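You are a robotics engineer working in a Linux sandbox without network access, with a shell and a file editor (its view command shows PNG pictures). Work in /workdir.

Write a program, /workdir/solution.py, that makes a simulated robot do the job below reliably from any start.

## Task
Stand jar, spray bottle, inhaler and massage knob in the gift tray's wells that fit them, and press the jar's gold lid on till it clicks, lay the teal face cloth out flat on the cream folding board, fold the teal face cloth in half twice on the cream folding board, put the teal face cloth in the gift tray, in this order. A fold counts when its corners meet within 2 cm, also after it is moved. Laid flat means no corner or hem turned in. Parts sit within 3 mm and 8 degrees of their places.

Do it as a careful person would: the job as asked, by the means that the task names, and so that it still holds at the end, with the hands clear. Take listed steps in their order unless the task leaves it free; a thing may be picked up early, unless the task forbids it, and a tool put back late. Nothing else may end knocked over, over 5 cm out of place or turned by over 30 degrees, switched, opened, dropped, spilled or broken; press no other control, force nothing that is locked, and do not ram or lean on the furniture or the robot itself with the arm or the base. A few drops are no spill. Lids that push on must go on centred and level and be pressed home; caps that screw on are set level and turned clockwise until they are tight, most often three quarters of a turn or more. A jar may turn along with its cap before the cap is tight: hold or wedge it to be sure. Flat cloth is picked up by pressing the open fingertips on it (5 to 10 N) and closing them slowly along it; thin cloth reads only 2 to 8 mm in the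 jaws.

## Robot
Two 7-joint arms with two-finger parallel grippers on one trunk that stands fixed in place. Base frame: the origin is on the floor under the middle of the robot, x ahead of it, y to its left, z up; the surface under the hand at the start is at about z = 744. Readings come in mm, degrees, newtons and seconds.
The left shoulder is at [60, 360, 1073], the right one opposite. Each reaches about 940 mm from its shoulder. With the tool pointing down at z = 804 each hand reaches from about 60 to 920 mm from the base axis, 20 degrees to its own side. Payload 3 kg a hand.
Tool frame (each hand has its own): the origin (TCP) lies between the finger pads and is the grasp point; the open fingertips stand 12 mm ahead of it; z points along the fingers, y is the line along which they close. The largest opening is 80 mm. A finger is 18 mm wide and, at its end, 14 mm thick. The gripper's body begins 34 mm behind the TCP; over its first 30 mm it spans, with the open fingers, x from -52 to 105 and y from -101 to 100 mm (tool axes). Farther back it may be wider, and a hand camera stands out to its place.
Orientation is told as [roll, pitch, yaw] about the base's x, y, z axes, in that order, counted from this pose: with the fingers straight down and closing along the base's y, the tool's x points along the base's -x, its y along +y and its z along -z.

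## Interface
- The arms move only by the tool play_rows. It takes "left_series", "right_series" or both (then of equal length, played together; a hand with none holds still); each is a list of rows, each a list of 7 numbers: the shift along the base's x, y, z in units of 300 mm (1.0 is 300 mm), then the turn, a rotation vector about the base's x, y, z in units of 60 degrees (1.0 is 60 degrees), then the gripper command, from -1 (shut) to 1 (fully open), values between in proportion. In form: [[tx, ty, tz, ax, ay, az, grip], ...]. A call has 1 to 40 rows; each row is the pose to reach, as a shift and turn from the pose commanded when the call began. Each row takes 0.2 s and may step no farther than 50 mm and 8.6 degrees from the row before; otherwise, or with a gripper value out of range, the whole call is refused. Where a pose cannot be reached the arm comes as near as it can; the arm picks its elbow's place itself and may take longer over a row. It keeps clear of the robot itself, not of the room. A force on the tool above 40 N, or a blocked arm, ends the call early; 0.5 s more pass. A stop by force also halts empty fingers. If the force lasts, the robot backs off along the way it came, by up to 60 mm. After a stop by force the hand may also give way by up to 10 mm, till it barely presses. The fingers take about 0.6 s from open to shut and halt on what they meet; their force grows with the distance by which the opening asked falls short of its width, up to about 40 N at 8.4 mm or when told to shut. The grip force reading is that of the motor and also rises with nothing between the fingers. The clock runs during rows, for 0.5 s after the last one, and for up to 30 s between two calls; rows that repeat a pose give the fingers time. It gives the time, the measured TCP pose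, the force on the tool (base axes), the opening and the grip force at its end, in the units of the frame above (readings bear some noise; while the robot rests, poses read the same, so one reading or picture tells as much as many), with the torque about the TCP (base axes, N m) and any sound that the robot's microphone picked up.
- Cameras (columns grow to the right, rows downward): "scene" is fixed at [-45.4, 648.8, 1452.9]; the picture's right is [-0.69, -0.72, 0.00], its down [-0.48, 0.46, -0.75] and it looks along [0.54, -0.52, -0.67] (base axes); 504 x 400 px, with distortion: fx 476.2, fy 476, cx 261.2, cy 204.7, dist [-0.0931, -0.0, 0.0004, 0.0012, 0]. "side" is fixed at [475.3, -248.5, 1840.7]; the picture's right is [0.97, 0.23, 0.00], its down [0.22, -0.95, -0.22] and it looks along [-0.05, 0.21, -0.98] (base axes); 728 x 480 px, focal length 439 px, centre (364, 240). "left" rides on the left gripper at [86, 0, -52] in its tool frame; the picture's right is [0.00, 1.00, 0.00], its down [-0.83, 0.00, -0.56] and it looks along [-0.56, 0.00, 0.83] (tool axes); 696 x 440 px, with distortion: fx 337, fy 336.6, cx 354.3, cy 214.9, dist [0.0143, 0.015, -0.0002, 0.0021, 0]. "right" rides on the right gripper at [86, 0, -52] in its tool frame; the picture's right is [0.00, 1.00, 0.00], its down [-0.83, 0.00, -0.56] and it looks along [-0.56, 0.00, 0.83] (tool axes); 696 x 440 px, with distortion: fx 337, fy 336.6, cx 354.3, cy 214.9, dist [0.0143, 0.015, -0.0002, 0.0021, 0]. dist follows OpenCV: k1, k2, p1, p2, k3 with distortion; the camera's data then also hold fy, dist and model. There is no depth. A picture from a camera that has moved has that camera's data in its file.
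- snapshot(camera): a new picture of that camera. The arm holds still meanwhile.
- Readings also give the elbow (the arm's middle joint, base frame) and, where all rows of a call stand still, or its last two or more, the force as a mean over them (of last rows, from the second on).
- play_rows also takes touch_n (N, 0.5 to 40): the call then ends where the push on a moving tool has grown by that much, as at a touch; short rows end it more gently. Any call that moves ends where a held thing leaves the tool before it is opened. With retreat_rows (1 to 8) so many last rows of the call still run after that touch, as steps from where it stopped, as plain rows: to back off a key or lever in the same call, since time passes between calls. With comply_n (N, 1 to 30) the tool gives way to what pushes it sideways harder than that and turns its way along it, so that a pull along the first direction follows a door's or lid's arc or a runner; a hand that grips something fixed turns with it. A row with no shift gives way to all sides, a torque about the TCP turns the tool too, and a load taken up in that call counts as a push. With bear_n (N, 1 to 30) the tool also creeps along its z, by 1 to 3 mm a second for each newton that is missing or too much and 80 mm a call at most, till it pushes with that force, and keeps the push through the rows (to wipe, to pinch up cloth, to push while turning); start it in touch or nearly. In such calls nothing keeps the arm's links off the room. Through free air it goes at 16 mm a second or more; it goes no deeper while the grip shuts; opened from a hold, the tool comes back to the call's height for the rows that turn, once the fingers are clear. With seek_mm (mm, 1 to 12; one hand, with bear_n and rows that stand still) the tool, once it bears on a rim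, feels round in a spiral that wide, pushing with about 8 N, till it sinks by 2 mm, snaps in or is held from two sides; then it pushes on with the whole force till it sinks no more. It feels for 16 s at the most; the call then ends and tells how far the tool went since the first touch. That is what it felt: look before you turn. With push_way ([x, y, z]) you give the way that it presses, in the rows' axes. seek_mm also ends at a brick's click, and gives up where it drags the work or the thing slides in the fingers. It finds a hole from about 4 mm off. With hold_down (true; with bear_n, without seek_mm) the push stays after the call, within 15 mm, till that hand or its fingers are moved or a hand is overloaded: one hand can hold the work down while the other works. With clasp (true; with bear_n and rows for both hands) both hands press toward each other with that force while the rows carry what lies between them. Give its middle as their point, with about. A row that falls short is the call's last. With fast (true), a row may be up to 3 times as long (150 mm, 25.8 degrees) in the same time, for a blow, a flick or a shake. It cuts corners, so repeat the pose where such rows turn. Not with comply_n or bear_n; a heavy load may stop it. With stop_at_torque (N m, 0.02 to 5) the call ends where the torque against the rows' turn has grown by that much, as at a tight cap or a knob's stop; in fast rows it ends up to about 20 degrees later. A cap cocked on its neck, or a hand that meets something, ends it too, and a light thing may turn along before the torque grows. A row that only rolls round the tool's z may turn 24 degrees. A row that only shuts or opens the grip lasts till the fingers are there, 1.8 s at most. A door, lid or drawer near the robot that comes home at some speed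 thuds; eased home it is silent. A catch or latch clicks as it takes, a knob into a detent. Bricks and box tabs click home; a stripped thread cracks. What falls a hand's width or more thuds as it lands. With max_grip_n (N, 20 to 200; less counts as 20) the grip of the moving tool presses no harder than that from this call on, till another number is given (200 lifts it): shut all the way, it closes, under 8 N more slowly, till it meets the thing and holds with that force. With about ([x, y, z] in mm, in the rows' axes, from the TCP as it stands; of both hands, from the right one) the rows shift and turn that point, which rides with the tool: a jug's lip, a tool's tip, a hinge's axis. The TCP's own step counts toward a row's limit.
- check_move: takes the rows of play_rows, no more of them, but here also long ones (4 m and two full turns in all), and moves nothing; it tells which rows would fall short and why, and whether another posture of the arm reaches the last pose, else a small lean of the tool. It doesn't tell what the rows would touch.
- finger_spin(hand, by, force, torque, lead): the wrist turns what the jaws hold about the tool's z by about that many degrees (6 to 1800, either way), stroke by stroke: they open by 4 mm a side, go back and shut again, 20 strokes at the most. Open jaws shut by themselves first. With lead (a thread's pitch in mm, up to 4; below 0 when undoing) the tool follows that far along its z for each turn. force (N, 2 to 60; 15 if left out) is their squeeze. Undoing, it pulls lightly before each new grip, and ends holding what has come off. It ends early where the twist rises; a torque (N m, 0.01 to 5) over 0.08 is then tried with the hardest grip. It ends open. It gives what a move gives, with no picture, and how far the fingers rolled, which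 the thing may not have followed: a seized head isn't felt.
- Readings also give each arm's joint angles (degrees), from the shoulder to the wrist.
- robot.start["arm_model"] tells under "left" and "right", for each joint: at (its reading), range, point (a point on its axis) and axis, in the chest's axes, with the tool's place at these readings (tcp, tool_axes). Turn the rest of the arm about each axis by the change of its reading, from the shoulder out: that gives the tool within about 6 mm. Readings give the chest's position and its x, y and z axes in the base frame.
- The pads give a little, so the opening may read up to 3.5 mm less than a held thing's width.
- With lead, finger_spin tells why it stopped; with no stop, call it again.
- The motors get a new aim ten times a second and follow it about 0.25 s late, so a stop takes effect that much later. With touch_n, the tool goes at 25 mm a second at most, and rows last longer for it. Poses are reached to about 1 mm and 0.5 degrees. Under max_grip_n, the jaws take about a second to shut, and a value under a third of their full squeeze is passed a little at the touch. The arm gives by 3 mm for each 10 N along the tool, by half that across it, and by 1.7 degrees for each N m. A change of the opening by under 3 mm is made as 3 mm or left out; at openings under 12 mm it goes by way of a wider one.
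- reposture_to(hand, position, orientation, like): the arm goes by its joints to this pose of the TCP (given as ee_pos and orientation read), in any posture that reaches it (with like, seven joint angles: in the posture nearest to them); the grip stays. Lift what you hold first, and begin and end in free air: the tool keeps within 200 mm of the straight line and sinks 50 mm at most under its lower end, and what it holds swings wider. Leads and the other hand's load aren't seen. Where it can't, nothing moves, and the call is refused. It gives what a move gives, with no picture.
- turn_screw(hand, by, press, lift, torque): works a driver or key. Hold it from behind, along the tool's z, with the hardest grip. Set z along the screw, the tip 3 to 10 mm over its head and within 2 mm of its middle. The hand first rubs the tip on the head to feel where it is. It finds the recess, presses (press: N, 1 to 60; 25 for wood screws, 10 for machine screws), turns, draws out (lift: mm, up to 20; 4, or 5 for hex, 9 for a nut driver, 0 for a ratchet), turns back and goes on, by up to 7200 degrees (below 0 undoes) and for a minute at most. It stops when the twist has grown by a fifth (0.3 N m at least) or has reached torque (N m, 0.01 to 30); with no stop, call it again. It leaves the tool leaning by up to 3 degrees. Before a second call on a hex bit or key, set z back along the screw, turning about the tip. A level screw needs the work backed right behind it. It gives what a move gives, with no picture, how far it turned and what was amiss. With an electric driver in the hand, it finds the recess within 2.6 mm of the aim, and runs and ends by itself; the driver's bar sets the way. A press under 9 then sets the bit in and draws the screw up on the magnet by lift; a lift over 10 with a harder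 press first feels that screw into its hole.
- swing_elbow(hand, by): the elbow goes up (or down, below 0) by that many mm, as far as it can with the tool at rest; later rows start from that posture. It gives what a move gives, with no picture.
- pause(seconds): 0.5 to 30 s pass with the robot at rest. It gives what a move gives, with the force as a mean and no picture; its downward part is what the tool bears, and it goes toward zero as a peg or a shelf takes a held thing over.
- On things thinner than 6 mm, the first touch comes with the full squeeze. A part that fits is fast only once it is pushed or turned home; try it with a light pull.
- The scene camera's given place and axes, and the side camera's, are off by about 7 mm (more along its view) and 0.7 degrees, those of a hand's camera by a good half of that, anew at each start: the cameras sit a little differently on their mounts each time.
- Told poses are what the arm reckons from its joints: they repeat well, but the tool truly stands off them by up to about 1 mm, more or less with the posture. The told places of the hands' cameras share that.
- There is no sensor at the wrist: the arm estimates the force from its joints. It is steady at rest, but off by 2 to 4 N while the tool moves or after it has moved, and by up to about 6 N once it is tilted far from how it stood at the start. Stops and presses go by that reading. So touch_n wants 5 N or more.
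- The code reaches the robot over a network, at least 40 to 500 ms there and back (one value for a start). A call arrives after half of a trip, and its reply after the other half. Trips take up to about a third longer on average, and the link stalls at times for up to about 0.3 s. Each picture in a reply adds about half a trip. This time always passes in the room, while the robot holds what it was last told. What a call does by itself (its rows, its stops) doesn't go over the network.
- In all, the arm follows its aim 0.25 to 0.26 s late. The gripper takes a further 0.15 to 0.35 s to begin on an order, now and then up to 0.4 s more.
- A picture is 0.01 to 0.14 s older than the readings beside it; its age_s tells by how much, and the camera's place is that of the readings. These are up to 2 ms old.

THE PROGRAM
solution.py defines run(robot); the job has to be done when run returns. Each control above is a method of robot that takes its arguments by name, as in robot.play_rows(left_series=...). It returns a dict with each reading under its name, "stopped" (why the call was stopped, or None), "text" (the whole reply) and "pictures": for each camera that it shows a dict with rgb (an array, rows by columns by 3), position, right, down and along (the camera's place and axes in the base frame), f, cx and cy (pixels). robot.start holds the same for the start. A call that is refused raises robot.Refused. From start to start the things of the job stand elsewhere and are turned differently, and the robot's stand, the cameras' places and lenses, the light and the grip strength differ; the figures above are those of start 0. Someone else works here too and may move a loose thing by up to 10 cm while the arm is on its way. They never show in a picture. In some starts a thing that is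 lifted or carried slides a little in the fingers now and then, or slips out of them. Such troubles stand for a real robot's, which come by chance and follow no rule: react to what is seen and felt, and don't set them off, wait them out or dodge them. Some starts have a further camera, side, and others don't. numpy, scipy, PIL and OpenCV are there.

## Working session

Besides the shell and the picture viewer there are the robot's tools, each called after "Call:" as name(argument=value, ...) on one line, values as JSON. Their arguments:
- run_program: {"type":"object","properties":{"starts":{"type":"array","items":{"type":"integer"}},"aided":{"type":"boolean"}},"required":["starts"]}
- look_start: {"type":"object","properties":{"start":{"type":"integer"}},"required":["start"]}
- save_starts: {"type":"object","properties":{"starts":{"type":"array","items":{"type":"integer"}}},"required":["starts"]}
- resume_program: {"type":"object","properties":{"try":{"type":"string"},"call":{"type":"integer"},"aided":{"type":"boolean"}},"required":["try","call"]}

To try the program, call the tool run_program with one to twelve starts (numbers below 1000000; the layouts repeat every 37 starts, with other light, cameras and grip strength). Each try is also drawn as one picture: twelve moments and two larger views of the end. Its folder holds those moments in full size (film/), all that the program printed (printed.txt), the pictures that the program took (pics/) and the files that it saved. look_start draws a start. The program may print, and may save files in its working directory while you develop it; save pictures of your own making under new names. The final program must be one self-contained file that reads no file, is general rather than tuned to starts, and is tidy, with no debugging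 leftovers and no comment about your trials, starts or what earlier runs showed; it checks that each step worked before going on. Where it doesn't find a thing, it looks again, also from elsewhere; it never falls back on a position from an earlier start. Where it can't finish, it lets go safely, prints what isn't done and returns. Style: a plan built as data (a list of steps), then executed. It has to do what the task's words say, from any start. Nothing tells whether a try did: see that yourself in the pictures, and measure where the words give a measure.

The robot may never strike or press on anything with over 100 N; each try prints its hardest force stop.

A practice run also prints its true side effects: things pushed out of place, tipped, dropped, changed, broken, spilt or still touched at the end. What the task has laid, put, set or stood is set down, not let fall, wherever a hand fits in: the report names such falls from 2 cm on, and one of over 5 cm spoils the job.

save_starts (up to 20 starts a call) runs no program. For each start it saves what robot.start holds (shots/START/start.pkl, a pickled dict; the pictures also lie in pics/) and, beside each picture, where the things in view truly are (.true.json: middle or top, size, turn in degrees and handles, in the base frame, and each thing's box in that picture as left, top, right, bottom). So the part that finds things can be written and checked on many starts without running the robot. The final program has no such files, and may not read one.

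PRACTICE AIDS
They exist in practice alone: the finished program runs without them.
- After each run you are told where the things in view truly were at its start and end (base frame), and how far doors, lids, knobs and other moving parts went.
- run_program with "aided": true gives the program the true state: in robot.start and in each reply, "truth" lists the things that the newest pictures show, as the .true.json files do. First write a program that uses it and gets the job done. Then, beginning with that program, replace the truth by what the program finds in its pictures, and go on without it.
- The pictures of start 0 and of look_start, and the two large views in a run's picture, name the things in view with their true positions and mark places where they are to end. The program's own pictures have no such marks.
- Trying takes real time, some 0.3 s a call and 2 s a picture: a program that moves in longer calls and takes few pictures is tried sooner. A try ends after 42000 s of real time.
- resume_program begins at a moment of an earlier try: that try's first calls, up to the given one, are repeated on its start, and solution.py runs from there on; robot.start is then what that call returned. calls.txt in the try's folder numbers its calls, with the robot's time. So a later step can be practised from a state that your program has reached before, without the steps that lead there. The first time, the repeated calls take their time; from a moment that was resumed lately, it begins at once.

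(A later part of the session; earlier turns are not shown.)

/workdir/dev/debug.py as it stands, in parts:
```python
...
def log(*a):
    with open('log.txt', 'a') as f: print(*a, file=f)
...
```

```bash
cd /workdir; cat src/10_head.py src/35_cloth.py src/60_job.py
```

```text
"""Pack a gift tray: four things into their wells, the lid onto the jar, and a face cloth
that is spread on the folding board, folded twice and laid into the tray's compartment.

Lengths are in mm, angles in degrees, all in the robot's base frame.
"""
import contextlib
import functools
import itertools
import math
from collections import namedtuple

import cv2
import numpy as np
from scipy import ndimage
from scipy.optimize import least_squares
from scipy.spatial import cKDTree
from scipy.spatial.transform import Rotation

HANDS = ("left", "right")
OTHER = {"left": "right", "right": "left"}
SIDE = {"left": 1, "right": -1}
UP = np.array([0.0, 0.0, 1.0])

# Measures of the workplace, from the board's middle.
TABLE_Z = 740.0
BOARD_Z = 744.0
BOARD_HALF = 183.0
EDGE_BLOOM = 1.7                            # the bright board looks this much wider
TABLE_LOW, TABLE_HIGH = np.array([-220.0, -475.0]), np.array([220.0, 505.0])
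WALL_X = 228.0
KEEP_OUT = (((-170, 605), (230, 1100), 1010), ((-450, 530), (-210, 1100), 830),
            ((15, -1000), (230, -495), 1010), ((-230, -1000), (15, -530), 830))

# Measures of the tray, in its own frame: x along the row of wells, y toward that row.
TRAY_HALF = np.array([103.0, 134.0])
TRAY_WALL = 4.0
TRAY_FLOOR_Z, INSERT_Z, RIM_Z = 744.0, 760.2, 770.0
INSERT_FROM = 65.0
COMPARTMENT, COMPARTMENT_HALF = np.array([0.0, -33.0]), np.array([98.0, 97.0])
WELLS = {"jar": (-69.8, 98.2, 22.5), "spray bottle": (-16.9, 98.2, 15.8),
         "inhaler": (28.1, 98.2, 9.2), "massage knob": (72.1, 98.2, 12.7)}

# Measures of the robot; those of a hand are in its tool frame.
SHOULDER = {"left": np.array([60.0, 360.0, 1073.0]), "right": np.array([60.0, -360.0, 1073.0])}
UPPER_ARM, FOREARM, WRIST_OFFSET, WRIST_BACK = 326.6, 392.8, 88.0, 207.0
CAMERA_SPOT = np.array([86.0, 0.0, -52.0])
CAMERA_TILT = 34.0
PAD_SPOT = np.array([0.3, 44.8, 1.4])       # the middle of what the camera sees of an open finger's pad
FINGERTIP = 12.0

Pose = namedtuple("Pose", "p R")            # a place and axes (columns)


class Trouble(Exception):
    """A step cannot be completed."""


# ---------------------------------------------------------------- geometry

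def first(option):
    return option[0]


def unit(v):
    v = np.asarray(v, float)
    return v / max(np.linalg.norm(v), 1e-9)


def dist(a, b):
    return float(np.linalg.norm(np.subtract(a, b)))


def at_height(xy, z):
    xy = np.asarray(xy, float)[..., :2]
    return np.concatenate([xy, np.full(xy.shape[:-1] + (1,), float(z))], -1)


def heading(v):
    return math.degrees(math.atan2(v[1], v[0]))


def direction(angle):
    return np.array([math.cos(math.radians(angle)), math.sin(math.radians(angle))])


def across(v):
    return np.array([-v[1], v[0]])


def spin(angle):
    return np.column_stack([direction(angle), direction(angle + 90)])


def wrap(angle, period=360.0):
    return (angle + period / 2) % period - period / 2


def ring(n):
    a = np.arange(n) * 2 * math.pi / n
    return np.column_stack([np.cos(a), np.sin(a)])


def disc(radius):
    return cv2.getStructuringElement(cv2.MORPH_ELLIPSE, (2 * int(radius) + 1,) * 2)


def turn(axis, angle):
    return Rotation.from_rotvec(unit(axis) * math.radians(angle)).as_matrix()


def tool(yaw=0.0, pitch=0.0, roll=0.0):
    """The tool's axes for an orientation; a negative pitch points the fingers ahead."""
    return Rotation.from_euler("xyz", [roll, pitch, yaw], degrees=True).as_matrix() * [-1, 1, -1]


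def angles_of(R):
    """Yaw, pitch and roll of the tool's axes."""
    return Rotation.from_matrix(R * [-1, 1, -1]).as_euler("xyz", degrees=True)[::-1]


def shifted(pose, by):
    return Pose(pose.p + by, pose.R)


def between(a, b, share):
    return Pose(a.p + (b.p - a.p) * share, tool(*(angles_of(a.R) * (1 - share) + angles_of(b.R) * share)))


def turn_between(a, b):
    """The turn from one pose to another, by a way that does not lead through the yaw of 180."""
    return max(math.degrees(Rotation.from_matrix(b.R @ a.R.T).magnitude()), *np.abs(angles_of(b.R) - angles_of(a.R)))


def relative(frame, pose):
    return Pose((pose.p - frame.p) @ frame.R, frame.R.T @ pose.R)


def absolute(frame, pose):
    return Pose(frame.p + frame.R @ pose.p, frame.R @ pose.R)


def upright(p):
    return Pose(np.asarray(p, float), np.eye(3))


# ---------------------------------------------------------------- the cloth

CLOTH_SIDE = 296.0
CLOTH_Z = 748.0
STRIPE = (18.0, 30.0)       # from the striped hem
TIP_ROUNDING = 7.0
CORNER_INSET = 14.0         # a pinch lies this far along the hem from its corner

Pinch = namedtuple("Pinch", "edge inward")      # a point of the outline, and the direction into the cloth


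class Corner(namedtuple("Corner", "tip hems")):
    """A free corner, with the directions of its striped hem and of its plain one."""

    def pinch(self, hem):
        return Pinch(self.tip + CORNER_INSET * self.hems[hem], self.hems[1 - hem])


def corner_parts(hems, step):
    """The patches round a corner with these hems, as weights: two of teal, one of the stripe, two beside the cloth."""
    half = round(48 / step)
    offsets = np.stack(np.meshgrid(*[np.arange(-half, half + 1) * step] * 2, indexing="ij"), -1)
    along, inward = np.moveaxis(offsets @ hems.T, -1, 0)
    near = (along > 3) & (along < 24)
    parts = (near & (inward > 3) & (inward < STRIPE[0] - 3), near & (inward > STRIPE[1] + 3) & (inward < STRIPE[1] + 9),
             near & (inward > STRIPE[0] + 3) & (inward < STRIPE[1] - 3),
             (along > -8) & (along < -2.5) & (inward > -6) & (inward < 32),
             (inward > -8) & (inward < -2.5) & (along > -6) & (along < 24))
    return [np.float32(part / part.sum()) for part in parts]


class Cloth:
    """The cloth as a picture shows it from above."""

    def __init__(self, plan, teal, shape):
        self.plan, self.teal, self.shape = plan, teal, shape
        contour = max(cv2.findContours(shape.astype(np.uint8), cv2.RETR_EXTERNAL, cv2.CHAIN_APPROX_NONE)[0], key=len)
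        self.outline = ndimage.gaussian_filter1d(plan.place(contour[:, 0, ::-1]), 1.5, axis=0, mode="wrap")
        self.area = shape.sum() * plan.step ** 2
        self.middle = plan.grid[shape].mean(0)
        self.whole = not (ndimage.binary_dilation(shape, iterations=4) & ~plan.seen).any()

    def corners(self):
        """The corners that lie free, known by their right angle and the end of a stripe."""
        rows, columns = (slice(max(c.min() - 35, 0), c.max() + 35) for c in np.nonzero(self.shape))
        shapes = [np.array([direction(a), side * across(direction(a))]) for a in range(0, 360, 6) for side in (-1, 1)]
        beside = self.plan.seen & ~self.shape
        maps = [np.float32(m[rows, columns]) for m in (self.teal, self.teal, self.shape & ~self.teal, beside, beside)]
        scores = np.array([np.prod([cv2.filter2D(m, -1, part, borderType=cv2.BORDER_CONSTANT)
                                    for m, part in zip(maps, corner_parts(hems, self.plan.step))], 0) for hems in shapes])
        found = []
        for _ in range(6):
            best, row, column = np.unravel_index(scores.argmax(), scores.shape)
            if scores[best, row, column] < 0.85:
                break
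            top, left = max(row - 12, 0), max(column - 12, 0)
            window = scores[:, top:row + 13, left:column + 13]
            alike, down, right = np.nonzero(window > scores[best, row, column] - 0.04)
            tip = self.plan.place([rows.start + top + down.mean(), columns.start + left + right.mean()])
            found.append(Corner(tip, np.array([unit(hem) for hem in np.mean([shapes[k] for k in alike], 0)])))
            window[:] = 0
        return found

    def covers(self, points):
        return self.plan.read(self.shape.astype(np.float32), points) > 0.5

    def pinch_near(self, xy):
        """The pinch at the point of the outline that is nearest to xy."""
        edge = self.outline[np.linalg.norm(self.outline - xy, axis=1).argmin()]
        around = edge + 25 * ring(36)
        return Pinch(edge, unit((around[self.covers(around)] - edge).sum(0)))

    def bulges(self):
        """Pinches where the outline juts out, the sharpest first."""
        filled = self.covers(self.outline[:, None] + 30 * ring(36)).mean(1) - np.linalg.norm(self.outline - self.middle, axis=1) / 1500
        peaks = np.nonzero(filled == ndimage.minimum_filter1d(filled, 45, mode="wrap"))[0]
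        return [self.pinch_near(self.outline[k]) for k in sorted(peaks, key=lambda k: filled[k])]

    def ends(self):
        """Pinches at the two points of the outline that lie farthest apart."""
        points = self.outline[::3]
        lengths = np.linalg.norm(points[:, None] - points, axis=-1)
        return [self.pinch_near(points[k]) for k in np.unravel_index(lengths.argmax(), lengths.shape)]

    def hem_run(self, corner, hem):
        """How far one of a corner's hems runs on in the open, about straight."""
        for length in range(30, 140, 5):
            point = corner.tip + length * corner.hems[hem]
            pinch = self.pinch_near(point)
            if dist(pinch.edge, point) > 3 + 0.1 * length or pinch.inward @ corner.hems[1 - hem] < 0.85:
                break
        return length

    def box(self, ahead):
        """The corners of the smallest rectangle round the cloth: near right, far right, far left, near left."""
        points = cv2.boxPoints(cv2.minAreaRect(self.outline.astype(np.float32))).astype(float)
        along = max((unit(b - a) for a, b in zip(points, np.roll(points, 1, 0))), key=lambda side: side @ ahead)
        return np.array([max(points, key=lambda p: p @ (x * along + y * across(along))) for x, y in ((-1, -1), (1, -1), (1, 1), (-1, 1))])

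    def square(self):
        """The tips of the four corners, ordered as those of the box, if the cloth lies flat; else None."""
        if len(self.corners) != 4:
            return None
        tips = np.array([min((corner.tip for corner in self.corners), key=lambda tip: dist(tip, p)) for p in self.box((1, 0))])
        sides = np.linalg.norm(tips - np.roll(tips, 1, 0), axis=1)
        diagonals = np.linalg.norm(tips[:2] - tips[2:], axis=1) / math.sqrt(2)
        inside = tips + 12 * np.array([unit(tips.mean(0) - tip) for tip in tips])
        filled = self.covers(np.linspace(inside, np.roll(inside, 1, 0), 40)).all()
        return tips if filled and min(*sides, *diagonals) > CLOTH_SIDE - 16 else None

    def blocks(self):
        """Columns as high as the cloth may be heaped."""
        depth = ndimage.distance_transform_edt(self.shape)[::20, ::20] * self.plan.step
        highest = 80 if self.area < 0.4 * CLOTH_SIDE ** 2 else 40
        return [Block(*xy, 0, 0, 0, 20, TABLE_Z + min(25 + 1.3 * d, highest), True)
                for xy, d in zip(self.plan.grid[::20, ::20][depth > 6], depth[depth > 6])]


def sight_cloth(view, low, high, least=2500):
    """The largest patch of the cloth that the view shows between these bounds, or None."""
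    plan = Plan(view, low, high, CLOTH_Z, 1.5)
    teal = ndimage.binary_opening((likeness(plan.colour, *TEAL) > 0.3) & plan.seen, iterations=1)
    labels, count = ndimage.label(ndimage.binary_fill_holes(cv2.morphologyEx(teal.astype(np.uint8), cv2.MORPH_CLOSE, disc(8))))
    areas = np.bincount(labels.ravel(), minlength=2)[1:] * plan.step ** 2
    return Cloth(plan, teal, labels == areas.argmax() + 1) if areas.max() > least else None


def layer_tips(view, box, corner, z):
    """The tips of the layers at this corner of a folded cloth's box; none if they don't lie orderly.

    The outline shows the tips that stick out, and the end of the stripe that of the top layer.
    """
    tip = box[corner]
    outward = np.array([unit(tip - box[corner - 1]), unit(tip - box[(corner + 1) % 4])])
    plan = Plan(view, tip - 150, tip + 150, z, 0.75)
    near = (np.abs((tip - plan.grid) @ outward.T - 45) < 60).all(-1)
    teal = ndimage.binary_opening((likeness(plan.colour, *TEAL) > 0.3) & plan.seen, iterations=2)
    if (teal & near).sum() < 4000:
        return []
    level = plan.colour[..., 2]
    pale = (cv2.morphologyEx(teal.astype(np.uint8), cv2.MORPH_CLOSE, disc(13)) > 0) & (level > np.median(level[teal]) + 0.3)
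    even = ndimage.gaussian_gradient_magnitude(level, 1.0) < 0.022
    labels, count = ndimage.label(ndimage.binary_opening(pale & even & near & ~teal, iterations=2))
    if not count:
        return []
    stripe = plan.grid[labels == np.bincount(labels.ravel())[1:].argmax() + 1]
    along = np.linalg.svd(stripe - stripe.mean(0), full_matrices=False)[2][0]
    along, aside = sorted((way * np.sign(way @ outward.sum(0)) for way in (along, across(along))), key=lambda way: -abs(way @ along))
    reach = stripe @ along
    tips = [stripe[reach > reach.max() - 8].mean(0) + 3.5 * along + (np.mean(STRIPE) + 3) * aside]
    points = plan.grid[teal & near]
    for way in (direction(15) @ outward, direction(75) @ outward):
        tips.append(points[(points @ way).argmax()] + TIP_ROUNDING * (outward.sum(0) - way))
    log('tips', np.ptp(reach), *tips) #DBG
    return tips


def scatter(tips):
    return max((dist(a, b) for a, b in itertools.combinations(tips, 2)), default=math.inf)


# ---------------------------------------------------------------- looking round and getting about

PARK = {"left": Pose(np.array([330.0, 560.0, 1100.0]), tool()), "right": Pose(np.array([330.0, -480.0, 1100.0]), tool())}
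SURVEYS = (((480, 400), (480, -100)), ((420, 250), (420, -200)), ((560, 520), (560, 60)))
SURVEY_Z = 1130.0
LID_SEAT = 30.0         # the shut lid's rim above the jar's foot


class Worker:
    """The robot at its workplace."""

    def __init__(self, robot):
        self.arms = Arms(robot)
        self.room = None
        self.placed = set()
        self.load = None
        self.setbacks = 0

    def park(self, hand):
        if dist(self.arms.pose(hand).p, PARK[hand].p) > 30:
            self.follow(hand, PARK[hand], 80.0)

    def follow(self, hand, goal, opening, load=None, without=(), step=42.0):
        """Go to the goal by a free path. Returns why the move was stopped, or None."""
        arms = self.arms
        for attempt in range(3):
            start = arms.pose(hand)
            path = self.room.path(hand, start, goal, max(opening, arms.width(hand)), load, without)
            if opening > arms.opening[hand] and path[0].p[2] > start.p[2] + 5:      # the jaws open once they are clear
                arms.go(hand, path.pop(0), step=step)
            stop = arms.go(hand, *path or [goal], opening=opening, step=step)
            if attempt == 0 and (stop == FELL_SHORT or arms.twisted(hand)):
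                self.untwist(hand, goal)
            elif stop != FELL_SHORT:
                break
        return stop

    def untwist(self, hand, goal):
        """Bring the arm back to its usual posture, high over the goal and away from the wall."""
        def aloft(point):
            point = np.array([min(point[0], self.room.wall - 200), point[1], max(point[2], 1000)])
            reach = point[:2] - SHOULDER[hand][:2]
            return at_height(SHOULDER[hand][:2] + min(np.linalg.norm(reach), 680) * unit(reach), point[2])

        arms = self.arms
        for side_step in ((0, 0, 0), (0, 0, 0), (60, 0, 0), (20, SIDE[hand] * 60, 0), (30, 0, -20)):
            here = shifted(arms.pose(hand), side_step)
            arms.go(hand, here, Pose(at_height(here.p, max(here.p[2], 900)), here.R), Pose(aloft(here.p), here.R))
            if arms.pose(hand).p[2] > 890:
                return arms.reposture(hand, aloft(goal.p), float(angles_of(goal.R)[0]))
            arms.raise_elbow(hand)

    def travel(self, hand, goal, opening=80.0, **options):
        self.park(OTHER[hand])
        return self.follow(hand, goal, opening, **options)

    def view_of(self, target, height, hands=HANDS, yaw=0.0, aslant=0.0):
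        """A picture of the target by the first of these hands that gets there."""
        for hand in hands:
            pose = self.room.viewpoint(hand, target, height, yaw, aslant)
            if pose is not None:
                self.travel(hand, pose)
                return self.arms.look(hand)
        raise Trouble("no hand gets a view of the place")

    def nearest_hands(self, xy):
        return sorted(HANDS, key=lambda hand: dist(xy[:2], SHOULDER[hand][:2]))

    def survey(self):
        """Find the board, calibrate the hands' cameras on it, and find the tray and the things."""
        arms, views, middle = self.arms, {hand: [] for hand in HANDS}, None
        for places in SURVEYS:
            arms.move({hand: [Pose(at_height(xy, SURVEY_Z), tool(0, 12))] for hand, xy in zip(HANDS, places)}, opening=80.0)
            for hand in HANDS:
                views[hand].append(arms.look(hand))
            middle = find_board(views["left"] + views["right"])
            if middle is not None:
                break
        else:
            raise Trouble("the folding board was not found")
        self.room = Room(middle)
        for hand, side in (("right", 1), ("left", -1)):
            for count, (height, yaw) in enumerate(((330, 0), (270, 55), (300, 25), (250, -30), (360, 10))):
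                views[hand].append(self.view_of(at_height(middle, BOARD_Z), height, [hand], side * yaw))
                if count and (camera := Camera(views[hand], middle)).fits:
                    break
            else:
                raise Trouble(f"the {hand} hand's camera could not be calibrated")
            arms.cameras[hand] = camera
        self.room = Room(np.mean([camera.board for camera in arms.cameras.values()], 0))
        views = [arms.cameras[hand].adopt(view) for hand in ("right", "left") for view in views[hand]]
        if not any(map(self.note_tray, views)):
            self.search(self.note_tray, (0, -330), "gift tray")
        for view in views:
            self.note_things(view)
        view = self.view_of(at_height(self.room.board + (-70, 340), TABLE_Z), 400)
        self.note_things(view)
        self.note_cloth(view)
        for thing in THINGS:
            if thing not in self.room.stances:
                self.search_thing(thing)
        return True

    def search(self, note, near, name):
        """Look over the table, beginning at that place, till `note` reports success with a picture."""
        spots = sorted(itertools.product((-90, 90), (-330, -110, 110, 350)), key=lambda spot: dist(spot, near))
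        for yaw, spot in itertools.product((0, 40), [near, *spots]):
            target = at_height(self.room.board + spot, TABLE_Z)
            found = note(self.view_of(target, 300, self.nearest_hands(target), yaw))
            if found:
                return found
        raise Trouble(f"the {name} was not found")

    def search_thing(self, thing):
        """Find a thing that is not where it was, however it has come to lie."""
        last = self.room.stances.pop(thing, None)
        near = (0, 330) if last is None else np.clip(last.p[:2] - self.room.board, (-140, -400), (140, 430))
        self.search(lambda view: self.examine(view, thing), near, thing.name)

    def examine(self, view, thing):
        """Follow up what looks like the thing in a picture with a second one. Returns whether it is the thing."""
        room, tried = self.room, []
        with self.hiding(view, thing):
            guesses = guess_stances(view, thing, room.floor_at)
            for middle in map(thing.middle, guesses):
                if len(tried) == 2 or any(dist(middle, other) < 30 for other in tried):
                    continue
                tried.append(middle)
                for yaw, aslant in sorted(((0, 0), (0, 28), (55, 28), (-55, 28)), key=lambda way: abs(
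                        dist(unit(view.place - middle), unit([*-math.tan(math.radians(way[1])) * direction(way[0]), 1])) - 0.55))[:2]:
                    second = self.view_of(middle, 230, self.nearest_hands(middle), yaw, aslant)
                    with self.hiding(second, thing):
                        score, stance = max((triangulate([view, second], thing, guess) for guess in guesses), key=first)
                    log('examine', score, thing.middle(stance), tilt(stance), heading(stance.R[:, 2])) #DBG
                    if score:
                        floor = room.floor_at(stance.p) or TABLE_Z
                        level = stands(stance) and abs(stance.p[2] - floor) < 6
                        room.stances[thing] = upright(at_height(thing.middle(stance), floor)) if level else stance
                        return True
        return False

    def hiding(self, view, thing):
        """Meanwhile the picture does not count where other things cover it from nearer by."""
        place = self.room.stances.get(thing)
        limit = math.inf if place is None else dist(place.p[:2], view.place[:2]) - 5
        return view.without({other: stance for other, stance in self.room.stances.items()
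                             if dist(stance.p[:2], view.place[:2]) < limit and other is not thing and (thing, other) != (LID, JAR)})

    def note_things(self, view):
        for thing in THINGS:
            if thing not in self.placed and not (self.load and self.load.thing is thing):
                self.note_thing(view, thing)

    def note_thing(self, view, thing):
        """Update a loose thing's place from a picture. Returns whether that shows it."""
        room, stance = self.room, None
        last = room.stances.get(thing)
        if last is not None:
            with self.hiding(view, thing):
                stance = confirm(view, thing, last, SLIDING if stands(last) else SWIVELLING)[1]
        if stance is None and (last is None or stands(last)):
            stance = find_standing(view, thing, lambda xy: None if room.tray.covers(xy, 15) else room.floor_at(xy))
        if stance is not None:
            room.stances[thing] = stance
        return stance is not None

    def note_cloth(self, view):
        """The cloth in a picture, or None; the hands will keep clear of it."""
        cloth = sight_cloth(view, self.room.low - 90, self.room.high + 30)
        if cloth:
            self.room.cloth = cloth.blocks()
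        return cloth

    def note_tray(self, view, well=None):
        """Update the tray's place from a picture, most exactly at the given empty well. Returns whether that worked."""
        room = self.room
        tray = room.tray and self.fit_tray(view, room.tray, well)
        if tray is None:
            rough = sight_tray(view, room.low, room.high)
            tray = rough and self.fit_tray(view, rough, well)
        if tray is not None:
            room.tray = tray
            room.stances.update({thing: upright(self.place_of(thing)) for thing in self.placed})
        return tray is not None

    def fit_tray(self, view, tray, well):
        """The tray near this place, by its empty wells or else by the things in it; or None."""
        taken = {thing: upright(tray.well(thing.name)) for thing in self.placed if thing.name in WELLS}
        empty = sorted(set(WELLS) - {thing.name for thing in taken}, key=lambda name: (name != well, -WELLS[name][2]))
        if empty:
            with view.without(taken):
                found = fit_wells(view, tray, empty)
            if found or well:
                return found
        if LID in self.placed:
            taken[LID] = shifted(taken.pop(JAR), LID_SEAT * UP)
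        pairs = []
        for thing, stance in taken.items():
            fitted = fit_outline([view], thing, stance, reaches=(9.0, 5.0, 3.0, 2.0), lowest=INSERT_Z + 2)
            if edge_match(view, thing, fitted, INSERT_Z + 2) > 0.7:
                pairs.append((tray.local(stance.p), fitted.p[:2]))
        if len(pairs) < min(max(len(taken), 2), 3):
            return None
        wells, places = np.swapaxes(pairs, 0, 1)
        fit = least_squares(lambda v: (Tray(v[:2], v[2]).point(wells) - places).ravel(), [*tray.middle, tray.yaw])
        log('tray by things', fit.x, fit.fun) #DBG
        return Tray(fit.x[:2], fit.x[2]) if np.abs(fit.fun).max() < 3 else None

    def place_of(self, thing):
        """Where the thing's foot is to end."""
        return self.room.tray.well(JAR.name) + LID_SEAT * UP if thing is LID else self.room.tray.well(thing.name)
```

```bash
cd /workdir; for d in runs/043_*; do echo "== $d"; grep -h '^TUCK' $d/log.txt | grep -v 'tray moved\|restow' | grep '^TUCK 0' | cut -c1-230; done
```

```text
== runs/043_start74
TUCK 0 gap 2 turn 2 wall nook [ 638.5 -183.6] out [-0.2  1. ] [1.  0.2]
TUCK 0 stowed #186 T 17 M 15 u [-39, -39, -32, -48] v [-25, -23, -30, -25] z [3, 8, 15, 26] box [-36. -11.] est [-47, -27] [-32, -27] [-45, -21]
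TUCK 0 u+42/+9 #198 T 11 M 8 u [0, 0, 1, -7] v [-28, -26, -33, -26] z [3, 8, 14, 28] box [ -2. -14.] est [-6, -27] [1, -25] [-5, -21]
TUCK 0 v+25/+12 #210 T 19 M 12 u [0, 1, 0, -6] v [-17, -14, -24, -5] z [3, 8, 14, 27] box [-2.  9.] est [-4, -6] [2, -12] [-2, 0]
== runs/043_start76
TUCK 0 gap 2 turn 1 insert nook [ 567.4 -211.9] out [-0.1  1. ] [1.  0.1]
TUCK 0 stowed #310 T 15 M 13 u [-35, -34, -32, -45] v [-33, -33, -32, -24] z [3, 9, 18, 21] box [-35. -12.] est [-45, -27] [-32, -27] [-42, -22]
TUCK 0 u+42/+8 #322 T 10 M 6 u [-1, -1, -1, -7] v [-34, -34, -33, -25] z [3, 9, 18, 21] box [ -3. -12.] est [-7, -28] [-1, -29] [-3, -24]
TUCK 0 v+27/+14 #334 T 21 M 8 u [-1, -1, -1, -6] v [-23, -23, -22, -2] z [3, 9, 22, 21] box [-0. 16.] est [-6, -4] [-5, 3] [-3, 0]
TUCK 0 back #346 T 17 M 13 u [-16, -16, -15, -27] v [-31, -31, -31, -19] z [3, 9, 18, 21] box [-15.  -6.] est [-28, -22] [-15, -26] [-24, -18]
== runs/043_start78
TUCK 0 gap 8 turn 4 insert nook [701.7 -40.2] out [-0.  1.] [1. 0.]
TUCK 0 stowed #227 T 15 M 18 u [-36, -33, -29, -43] v [-23, -22, -25, -19] z [3, 8, 14, 26] box [-30.  -8.] est [-47, -17] [-30, -22] [-41, -18]
TUCK 0 u+34/+10 #239 T 13 M 15 u [-2, 1, 1, -10] v [-27, -27, -30, -22] z [3, 8, 14, 26] box [-1. -8.] est [-13, -20] [1, -26] [-6, -20]
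TUCK 0 v+18/+10 #251 T 16 M 17 u [-1, 0, 0, -10] v [-14, -14, -20, -7] z [3, 8, 14, 26] box [-0.  5.] est [-13, -4] [0, -13] [-8, -3]
== runs/043_start79
TUCK 0 gap 8 turn -6 insert nook [ 761.6 -221.1] out [0.2 1. ] [ 1.  -0.2]
TUCK 0 stowed #280 T 39 M 39 u [-4, -19, -28, -43] v [-47, -35, -41, -40] z [5, 8, 15, 25] box [ -3. -20.] est [-43, -41] [-4, -46] [-15, -37]
TUCK 0 u+40/+28 #292 T 19 M 18 u [0, 0, 0, -17] v [-45, -32, -39, -37] z [3, 10, 31, 39] box [-1. -3.] est [-14, -36] [1, -31] [4, -33]
TUCK 0 v+23/+20 #304 T 25 M 15 u [0, 0, 5, -14] v [-41, -28, -26, -19] z [2, 3, 30, 41] box [11. 13.] est [-11, -18] [4, -18] [-10, -13]
TUCK 0 gap 2 turn 3 insert nook [ 726.5 -413.9] out [-0.2 -1. ] [ 1.  -0.2]
TUCK 0 stowed #445 T 11 M 15 u [-30, -21, -21, -32] v [-41, -45, -39, -43] z [3, 12, 19, 26] box [-14. -22.] est [-32, -46] [-18, -39] [-21, -35]
== runs/043_start80
TUCK 0 gap 2 turn -1 insert nook [ 629.9 -188.3] out [0. 1.] [ 1. -0.]
TUCK 0 stowed #275 T 27 M 28 u [-11, -31, -28, -37] v [-35, -38, -32, -28] z [4, 9, 16, 21] box [-13. -15.] est [-38, -31] [-11, -31] [-34, -26]
TUCK 0 u+38/+23 #287 T 12 M 9 u [0, 0, 2, -6] v [-35, -37, -32, -27] z [3, 22, 30, 30] box [  8. -10.] est [-6, -29] [3, -27] [-5, -24]
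TUCK 0 v+27/+20 #299 T 22 M 8 u [0, -1, 1, -7] v [-24, -14, -9, -3] z [3, 27, 36, 34] box [ 6. 19.] est [-6, -4] [2, -4] [-3, 0]
== runs/043_start83
TUCK 0 gap 8 turn -4 insert nook [ 598.4 -147.8] out [-0.  1.] [1. 0.]
TUCK 0 stowed #235 T 13 M 22 u [-18, -25, -20, -30] v [-23, -32, -34, -27] z [6, 10, 15, 24] box [-11. -17.] est [-36, -27] [-17, -21] [-14, -25]
TUCK 0 u+32/+16 #247 T 10 M 14 u [-2, -2, -1, -5] v [-21, -29, -31, -23] z [7, 10, 15, 25] box [ 5. -9.] est [-11, -23] [-1, -18] [3, -22]
TUCK 0 v+15/+6 #259 T 16 M 9 u [-1, -1, -1, -6] v [-19, -23, -26, -11] z [7, 11, 16, 25] box [2. 1.] est [-11, -11] [-2, -14] [-3, -9]
== runs/043_start87
TUCK 0 gap 2 turn 3 insert nook [547.8 -76.8] out [0.1 1. ] [ 1.  -0.1]
TUCK 0 stowed #319 T 14 M 22 u [-30, -29, -30, -43] v [-22, -23, -30, -27] z [3, 9, 18, 24] box [-24. -17.] est [-46, -26] [-29, -18] [-25, -21]
TUCK 0 u+41/+20 #331 T 14 M 25 u [-2, -2, -2, -14] v [-25, -25, -34, -32] z [3, 10, 19, 49] box [  2. -20.] est [-21, -31] [0, -20] [3, -23]
TUCK 0 v+29/+10 #343 T 16 M 20 u [-1, -1, -2, -11] v [-14, -14, -19, -6] z [2, 7, 15, 45] box [2. 7.] est [-20, -6] [0, -6] [-5, -2]
== runs/043_start88
TUCK 0 gap 8 turn 3 insert nook [621.4 111.6] out [-0.  1.] [1. 0.]
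TUCK 0 stowed #211 T 31 M 29 u [-19, -35, -36, -49] v [-27, -30, -23, -18] z [4, 9, 14, 22] box [-25. -13.] est [-50, -20] [-22, -23] [-47, -16]
TUCK 0 u+39/+17 #221 T 18 M 13 u [0, 0, 0, -13] v [-28, -33, -27, -20] z [3, 16, 24, 30] box [  1. -14.] est [-13, -22] [0, -22] [-10, -18]
TUCK 0 v+14/+1 #231 T 23 M 12 u [0, 1, 0, -12] v [-28, -24, -17, -9] z [2, 21, 26, 31] box [-0. -2.] est [-12, -11] [0, -11] [-9, -7]
TUCK 0 gap 8 turn 0 insert nook [624.1 113. ] out [-0.  1.] [1. 0.]
TUCK 0 stowed #499 T 16 M 19 u [-26, -20, -24, -33] v [-24, -32, -40, -37] z [6, 12, 17, 24] box [-22. -24.] est [-34, -40] [-20, -29] [-23, -24]
TUCK 0 u+26/+3 #509 T 17 M 17 u [-5, 0, -1, -10] v [-22, -31, -39, -36] z [6, 12, 17, 24] box [ -2. -23.] est [-11, -38] [0, -26] [-3, -23]
== runs/043_start91
TUCK 0 gap 8 turn 1 insert nook [747.2  31.4] out [0.1 1. ] [ 1.  -0.1]
TUCK 0 stowed #279 T 10 M 12 u [-36, -34, -30, -40] v [-26, -24, -28, -27] z [4, 11, 19, 22] box [-29. -13.] est [-41, -27] [-30, -22] [-37, -22]
TUCK 0 u+32/+5 #289 T 9 M 11 u [-6, -4, -1, -10] v [-29, -27, -30, -28] z [4, 10, 18, 22] box [  1. -16.] est [-11, -28] [-1, -25] [-7, -24]
TUCK 0 v+20/+6 #299 T 9 M 10 u [-5, -4, -1, -10] v [-10, -9, -14, -10] z [4, 13, 23, 23] box [1. 7.] est [-11, -9] [-1, -7] [-7, -3]
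TUCK 0 back #309 T 11 M 12 u [-24, -22, -18, -29] v [-28, -26, -31, -28] z [4, 11, 18, 22] box [-18. -13.] est [-31, -28] [-19, -25] [-26, -23]
== runs/043_start92
TUCK 0 gap 2 turn 0 insert nook [572.5 -39.3] out [-0.  1.] [1. 0.]
TUCK 0 stowed #184 T 16 M 11 u [-26, -19, -17, -29] v [-26, -29, -37, -27] z [3, 8, 14, 26] box [-16. -21.] est [-29, -29] [-19, -25] [-26, -24]
TUCK 0 u+27/+11 #196 T 13 M 8 u [-7, -2, -1, -8] v [-25, -29, -37, -28] z [3, 8, 14, 26] box [  0. -20.] est [-8, -29] [-1, -24] [-4, -24]
TUCK 0 v+27/+6 #208 T 17 M 9 u [-3, -1, -1, -9] v [-8, -14, -21, -5] z [3, 8, 14, 25] box [2. 2.] est [-9, -5] [0, -10] [-4, -2]
TUCK 0 back #220 T 16 M 11 u [-23, -18, -17, -28] v [-20, -25, -33, -22] z [3, 9, 14, 25] box [-16. -15.] est [-28, -24] [-17, -21] [-19, -20]
== runs/043_start93
TUCK 0 gap 2 turn 8 insert nook [534.5 -89.5] out [-0.1  1. ] [1.  0.1]
TUCK 0 stowed #285 T 17 M 20 u [-31, -28, -38, -40] v [-11, -26, -23, -26] z [3, 10, 14, 28] box [-28.  -8.] est [-38, -28] [-31, -8] [-27, -11]
TUCK 0 u+28/+10 #297 T 17 M 21 u [-3, -2, -6, -9] v [-16, -31, -29, -32] z [3, 10, 15, 29] box [ -1. -14.] est [-7, -34] [-2, -13] [1, -17]
TUCK 0 v+32/+18 #309 T 16 M 10 u [-1, -2, -7, -10] v [-5, -18, -3, -4] z [3, 10, 11, 27] box [-1. 10.] est [-9, -7] [-2, 0] [-3, -1]
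TUCK 0 back #321 T 17 M 18 u [-18, -17, -28, -32] v [-13, -26, -18, -20] z [3, 10, 14, 28] box [-17.  -6.] est [-31, -23] [-18, -10] [-16, -13]
== runs/043_start98
TUCK 0 gap 8 turn 2 insert nook [679.8   9.6] out [-0.  1.] [1. 0.]
TUCK 0 stowed #226 T 21 M 15 u [-40, -29, -27, -32] v [-16, -28, -32, -35] z [4, 10, 15, 22] box [-27. -16.] est [-38, -33] [-28, -27] [-36, -18]
TUCK 0 u+28/+3 #237 T 21 M 15 u [-12, -2, -1, -6] v [-18, -31, -36, -38] z [4, 11, 16, 23] box [  0. -17.] est [-13, -35] [-1, -30] [-9, -20]
TUCK 0 v+27/+10 #247 T 14 M 13 u [-13, -2, 0, -6] v [-3, -7, -11, -13] z [3, 10, 15, 23] box [0. 8.] est [-14, -10] [-1, -6] [-10, -3]
```

```bash
cd /workdir; cat > scratch/t86.py <<'EOF'
import re,glob,numpy as np
rows=[]
for f in sorted(glob.glob('runs/043_*/log.txt')):
    prev=None
    for l in open(f):
        m=re.match(r'TUCK (\d) (\S+) #(\d+) T (\d+) M (\d+) u (\[.*?\]) v (\[.*?\]) z (\[.*?\]) box \[(.*?)\] est(.*)',l)
        if not m: continue
        r=dict(run=f[14:16],n=int(m[1]),tag=m[2],T=int(m[4]),M=int(m[5]),u=np.array(eval(m[6])),v=np.array(eval(m[7])),z=eval(m[8]),box=np.array(m[9].split(),float),est=np.array([eval(x) for x in re.findall(r'\[.*?\]',m[10])]),prev=prev)
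        rows.append(r); prev=r
print('v tucks')
for r in rows:
    if r['tag'][0]=='v' and len(r['prev']['est']):
        p=r['prev']; d=p['est'][:,1].max()-p['est'][0,1]
        if d>=8: print(r['run'],r['n'],r['tag'],'d',d,'T',p['T'],'->',r['T'],'M',p['M'],'->',r['M'],'v',p['v'],'moved',r['v']-p['v'],'box',p['box'][1])
print('u tucks')
for r in rows:
    if r['tag'][0]=='u':
        p=r['prev']; e=lambda q,k: np.ptp(q['est'][:,k]) if len(q['est']) else -1
        print(r['run'],r['n'],r['tag'],'T',p['T'],'->',r['T'],'M',p['M'],'->',r['M'],'| u true',np.ptp(p['u']),np.ptp(r['u']),'est',e(p,0),e(r,0),'| v true',np.ptp(p['v']),np.ptp(r['v']),'est',e(p,1),e(r,1),'z',max(r['z']))
EOF
python3 scratch/t86.py
```

```text
v tucks
83 1 v+28/+20 d 14 T 18 -> 22 M 17 -> 12 v [-21 -29 -39 -28] moved [ 3  6  8 19] box -8.0
83 2 v+26/+12 d 12 T 20 -> 19 M 18 -> 12 v [-24 -34 -44 -33] moved [ 9 15 14 22] box -18.0
83 3 v+29/+20 d 15 T 20 -> 22 M 18 -> 11 v [-24 -32 -44 -34] moved [ 2  9 10 22] box -15.0
87 0 v+29/+10 d 11 T 14 -> 16 M 25 -> 20 v [-25 -25 -34 -32] moved [11 11 15 26] box -20.0
93 0 v+32/+18 d 21 T 17 -> 16 M 21 -> 10 v [-16 -31 -29 -32] moved [11 13 26 28] box -14.0
98 0 v+27/+10 d 15 T 21 -> 14 M 15 -> 13 v [-18 -31 -36 -38] moved [15 24 25 25] box -17.0
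98 1 v+33/+13 d 12 T 17 -> 19 M 13 -> 10 v [-22 -35 -39 -38] moved [19 16 17 29] box -20.0
98 3 v+31/+11 d 14 T 20 -> 18 M 16 -> 11 v [-20 -31 -40 -36] moved [15 17 17 27] box -21.0
98 4 v+25/+8 d 8 T 21 -> 16 M 14 -> 14 v [-18 -31 -38 -31] moved [15 19 19 21] box -17.0
u tucks
74 0 u+42/+9 T 17 -> 11 M 15 -> 8 | u true 16 8 est 15 7 | v true 7 7 est 6 6 z 28
74 1 u+31/+3 T 18 -> 16 M 16 -> 14 | u true 14 12 est 15 11 | v true 12 11 est 11 10 z 26
74 2 u+43/+9 T 18 -> 13 M 18 -> 7 | u true 15 8 est 15 7 | v true 10 11 est 11 6 z 26
74 3 u+30/+3 T 21 -> 19 M 18 -> 16 | u true 16 10 est 15 11 | v true 13 15 est 13 13 z 25
74 4 u+37/+8 T 20 -> 16 M 18 -> 5 | u true 14 7 est 14 4 | v true 13 14 est 13 5 z 25
76 0 u+42/+8 T 15 -> 10 M 13 -> 6 | u true 13 6 est 13 6 | v true 9 9 est 5 5 z 21
76 1 u+35/+3 T 18 -> 15 M 15 -> 10 | u true 14 9 est 14 9 | v true 11 13 est 9 8 z 21
78 0 u+34/+10 T 15 -> 13 M 18 -> 15 | u true 14 11 est 17 14 | v true 6 8 est 5 6 z 26
78 1 u+40/+18 T 23 -> 16 M 22 -> 12 | u true 16 6 est 19 9 | v true 16 15 est 10 10 z 25
78 2 u+42/+13 T 28 -> 24 M 25 -> 19 | u true 18 10 est 21 13 | v true 22 22 est 14 13 z 24
78 3 u+43/+18 T 25 -> 19 M 26 -> 13 | u true 19 8 est 21 9 | v true 18 18 est 15 10 z 25
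78 4 u+34/+12 T 25 -> 21 M 25 -> 12 | u true 17 10 est 20 11 | v true 19 19 est 15 5 z 25
79 0 u+40/+28 T 39 -> 19 M 39 -> 18 | u true 39 17 est 39 18 | v true 12 13 est 9 5 z 39
80 0 u+38/+23 T 27 -> 12 M 28 -> 9 | u true 26 8 est 27 9 | v true 10 10 est 5 5 z 30
80 1 u+45/+27 T 37 -> 17 M 37 -> 12 | u true 33 12 est 36 12 | v true 15 14 est 12 5 z 29
80 2 u+49/+28 T 34 -> 14 M 33 -> 10 | u true 31 10 est 32 10 | v true 12 11 est 10 6 z 33
83 0 u+32/+16 T 13 -> 10 M 22 -> 14 | u true 12 4 est 22 14 | v true 11 10 est 6 5 z 25
83 1 u+51/+23 T 18 -> 18 M 23 -> 17 | u true 11 3 est 22 13 | v true 18 18 est 9 14 z 39
83 2 u+38/+14 T 19 -> 20 M 22 -> 18 | u true 13 8 est 20 16 | v true 19 20 est 10 12 z 29
83 3 u+43/+19 T 21 -> 20 M 22 -> 18 | u true 13 6 est 20 14 | v true 21 20 est 12 15 z 39
83 4 u+44/+20 T 18 -> 17 M 23 -> 19 | u true 14 7 est 23 19 | v true 16 17 est 7 6 z 31
87 0 u+41/+20 T 14 -> 14 M 22 -> 25 | u true 14 12 est 21 24 | v true 8 9 est 8 11 z 49
87 1 u+32/+16 T 18 -> 16 M 28 -> 22 | u true 18 12 est 27 22 | v true 11 10 est 3 3 z 41
87 2 u+45/+24 T 24 -> 16 M 27 -> 25 | u true 21 13 est 26 25 | v true 12 10 est 8 7 z 49
88 0 u+39/+17 T 31 -> 18 M 29 -> 13 | u true 30 13 est 28 13 | v true 12 13 est 7 4 z 30
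88 1 u+52/+25 T 34 -> 20 M 31 -> 12 | u true 29 12 est 28 11 | v true 18 17 est 14 7 z 34
88 0 u+26/+3 T 16 -> 17 M 19 -> 17 | u true 13 10 est 14 11 | v true 16 17 est 16 15 z 24
91 0 u+32/+5 T 10 -> 9 M 12 -> 11 | u true 10 9 est 11 10 | v true 4 3 est 5 4 z 22
91 1 u+42/+15 T 15 -> 10 M 15 -> 6 | u true 13 5 est 15 6 | v true 10 9 est 6 6 z 21
91 2 u+29/+8 T 17 -> 14 M 15 -> 12 | u true 14 10 est 14 11 | v true 10 9 est 9 9 z 20
91 3 u+36/+13 T 17 -> 13 M 15 -> 9 | u true 13 5 est 14 7 | v true 11 12 est 9 9 z 20
92 0 u+27/+11 T 16 -> 13 M 11 -> 8 | u true 12 7 est 10 7 | v true 11 12 est 5 5 z 26
92 1 u+33/+9 T 21 -> 18 M 16 -> 12 | u true 16 13 est 16 12 | v true 14 14 est 6 5 z 25
92 2 u+42/+20 T 26 -> 21 M 21 -> 14 | u true 21 13 est 20 12 | v true 15 15 est 7 8 z 28
92 3 u+34/+15 T 31 -> 24 M 23 -> 15 | u true 25 15 est 23 14 | v true 18 18 est 9 9 z 25
92 4 u+42/+21 T 32 -> 25 M 24 -> 20 | u true 24 14 est 23 14 | v true 20 20 est 12 13 z 31
92 5 u+38/+18 T 37 -> 28 M 27 -> 23 | u true 28 19 est 26 18 | v true 24 23 est 12 14 z 35
93 0 u+28/+10 T 17 -> 17 M 20 -> 21 | u true 12 7 est 11 8 | v true 15 16 est 20 21 z 29
93 1 u+41/+12 T 24 -> 16 M 23 -> 11 | u true 21 12 est 23 11 | v true 11 11 est 5 5 z 27
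93 2 u+42/+21 T 27 -> 19 M 24 -> 10 | u true 23 12 est 23 10 | v true 13 15 est 8 4 z 35
93 3 u+32/+16 T 31 -> 23 M 27 -> 16 | u true 26 16 est 25 15 | v true 17 16 est 14 6 z 32
98 0 u+28/+3 T 21 -> 21 M 15 -> 15 | u true 13 11 est 10 12 | v true 19 20 est 15 15 z 23
98 1 u+36/+13 T 19 -> 17 M 15 -> 13 | u true 8 3 est 12 7 | v true 17 17 est 12 12 z 23
98 2 u+32/+7 T 19 -> 18 M 15 -> 13 | u true 10 7 est 14 12 | v true 17 18 est 11 9 z 21
98 3 u+38/+13 T 22 -> 20 M 15 -> 16 | u true 9 2 est 15 12 | v true 20 20 est 13 14 z 29
98 4 u+32/+7 T 21 -> 21 M 15 -> 14 | u true 10 6 est 14 13 | v true 19 20 est 13 13 z 24
```

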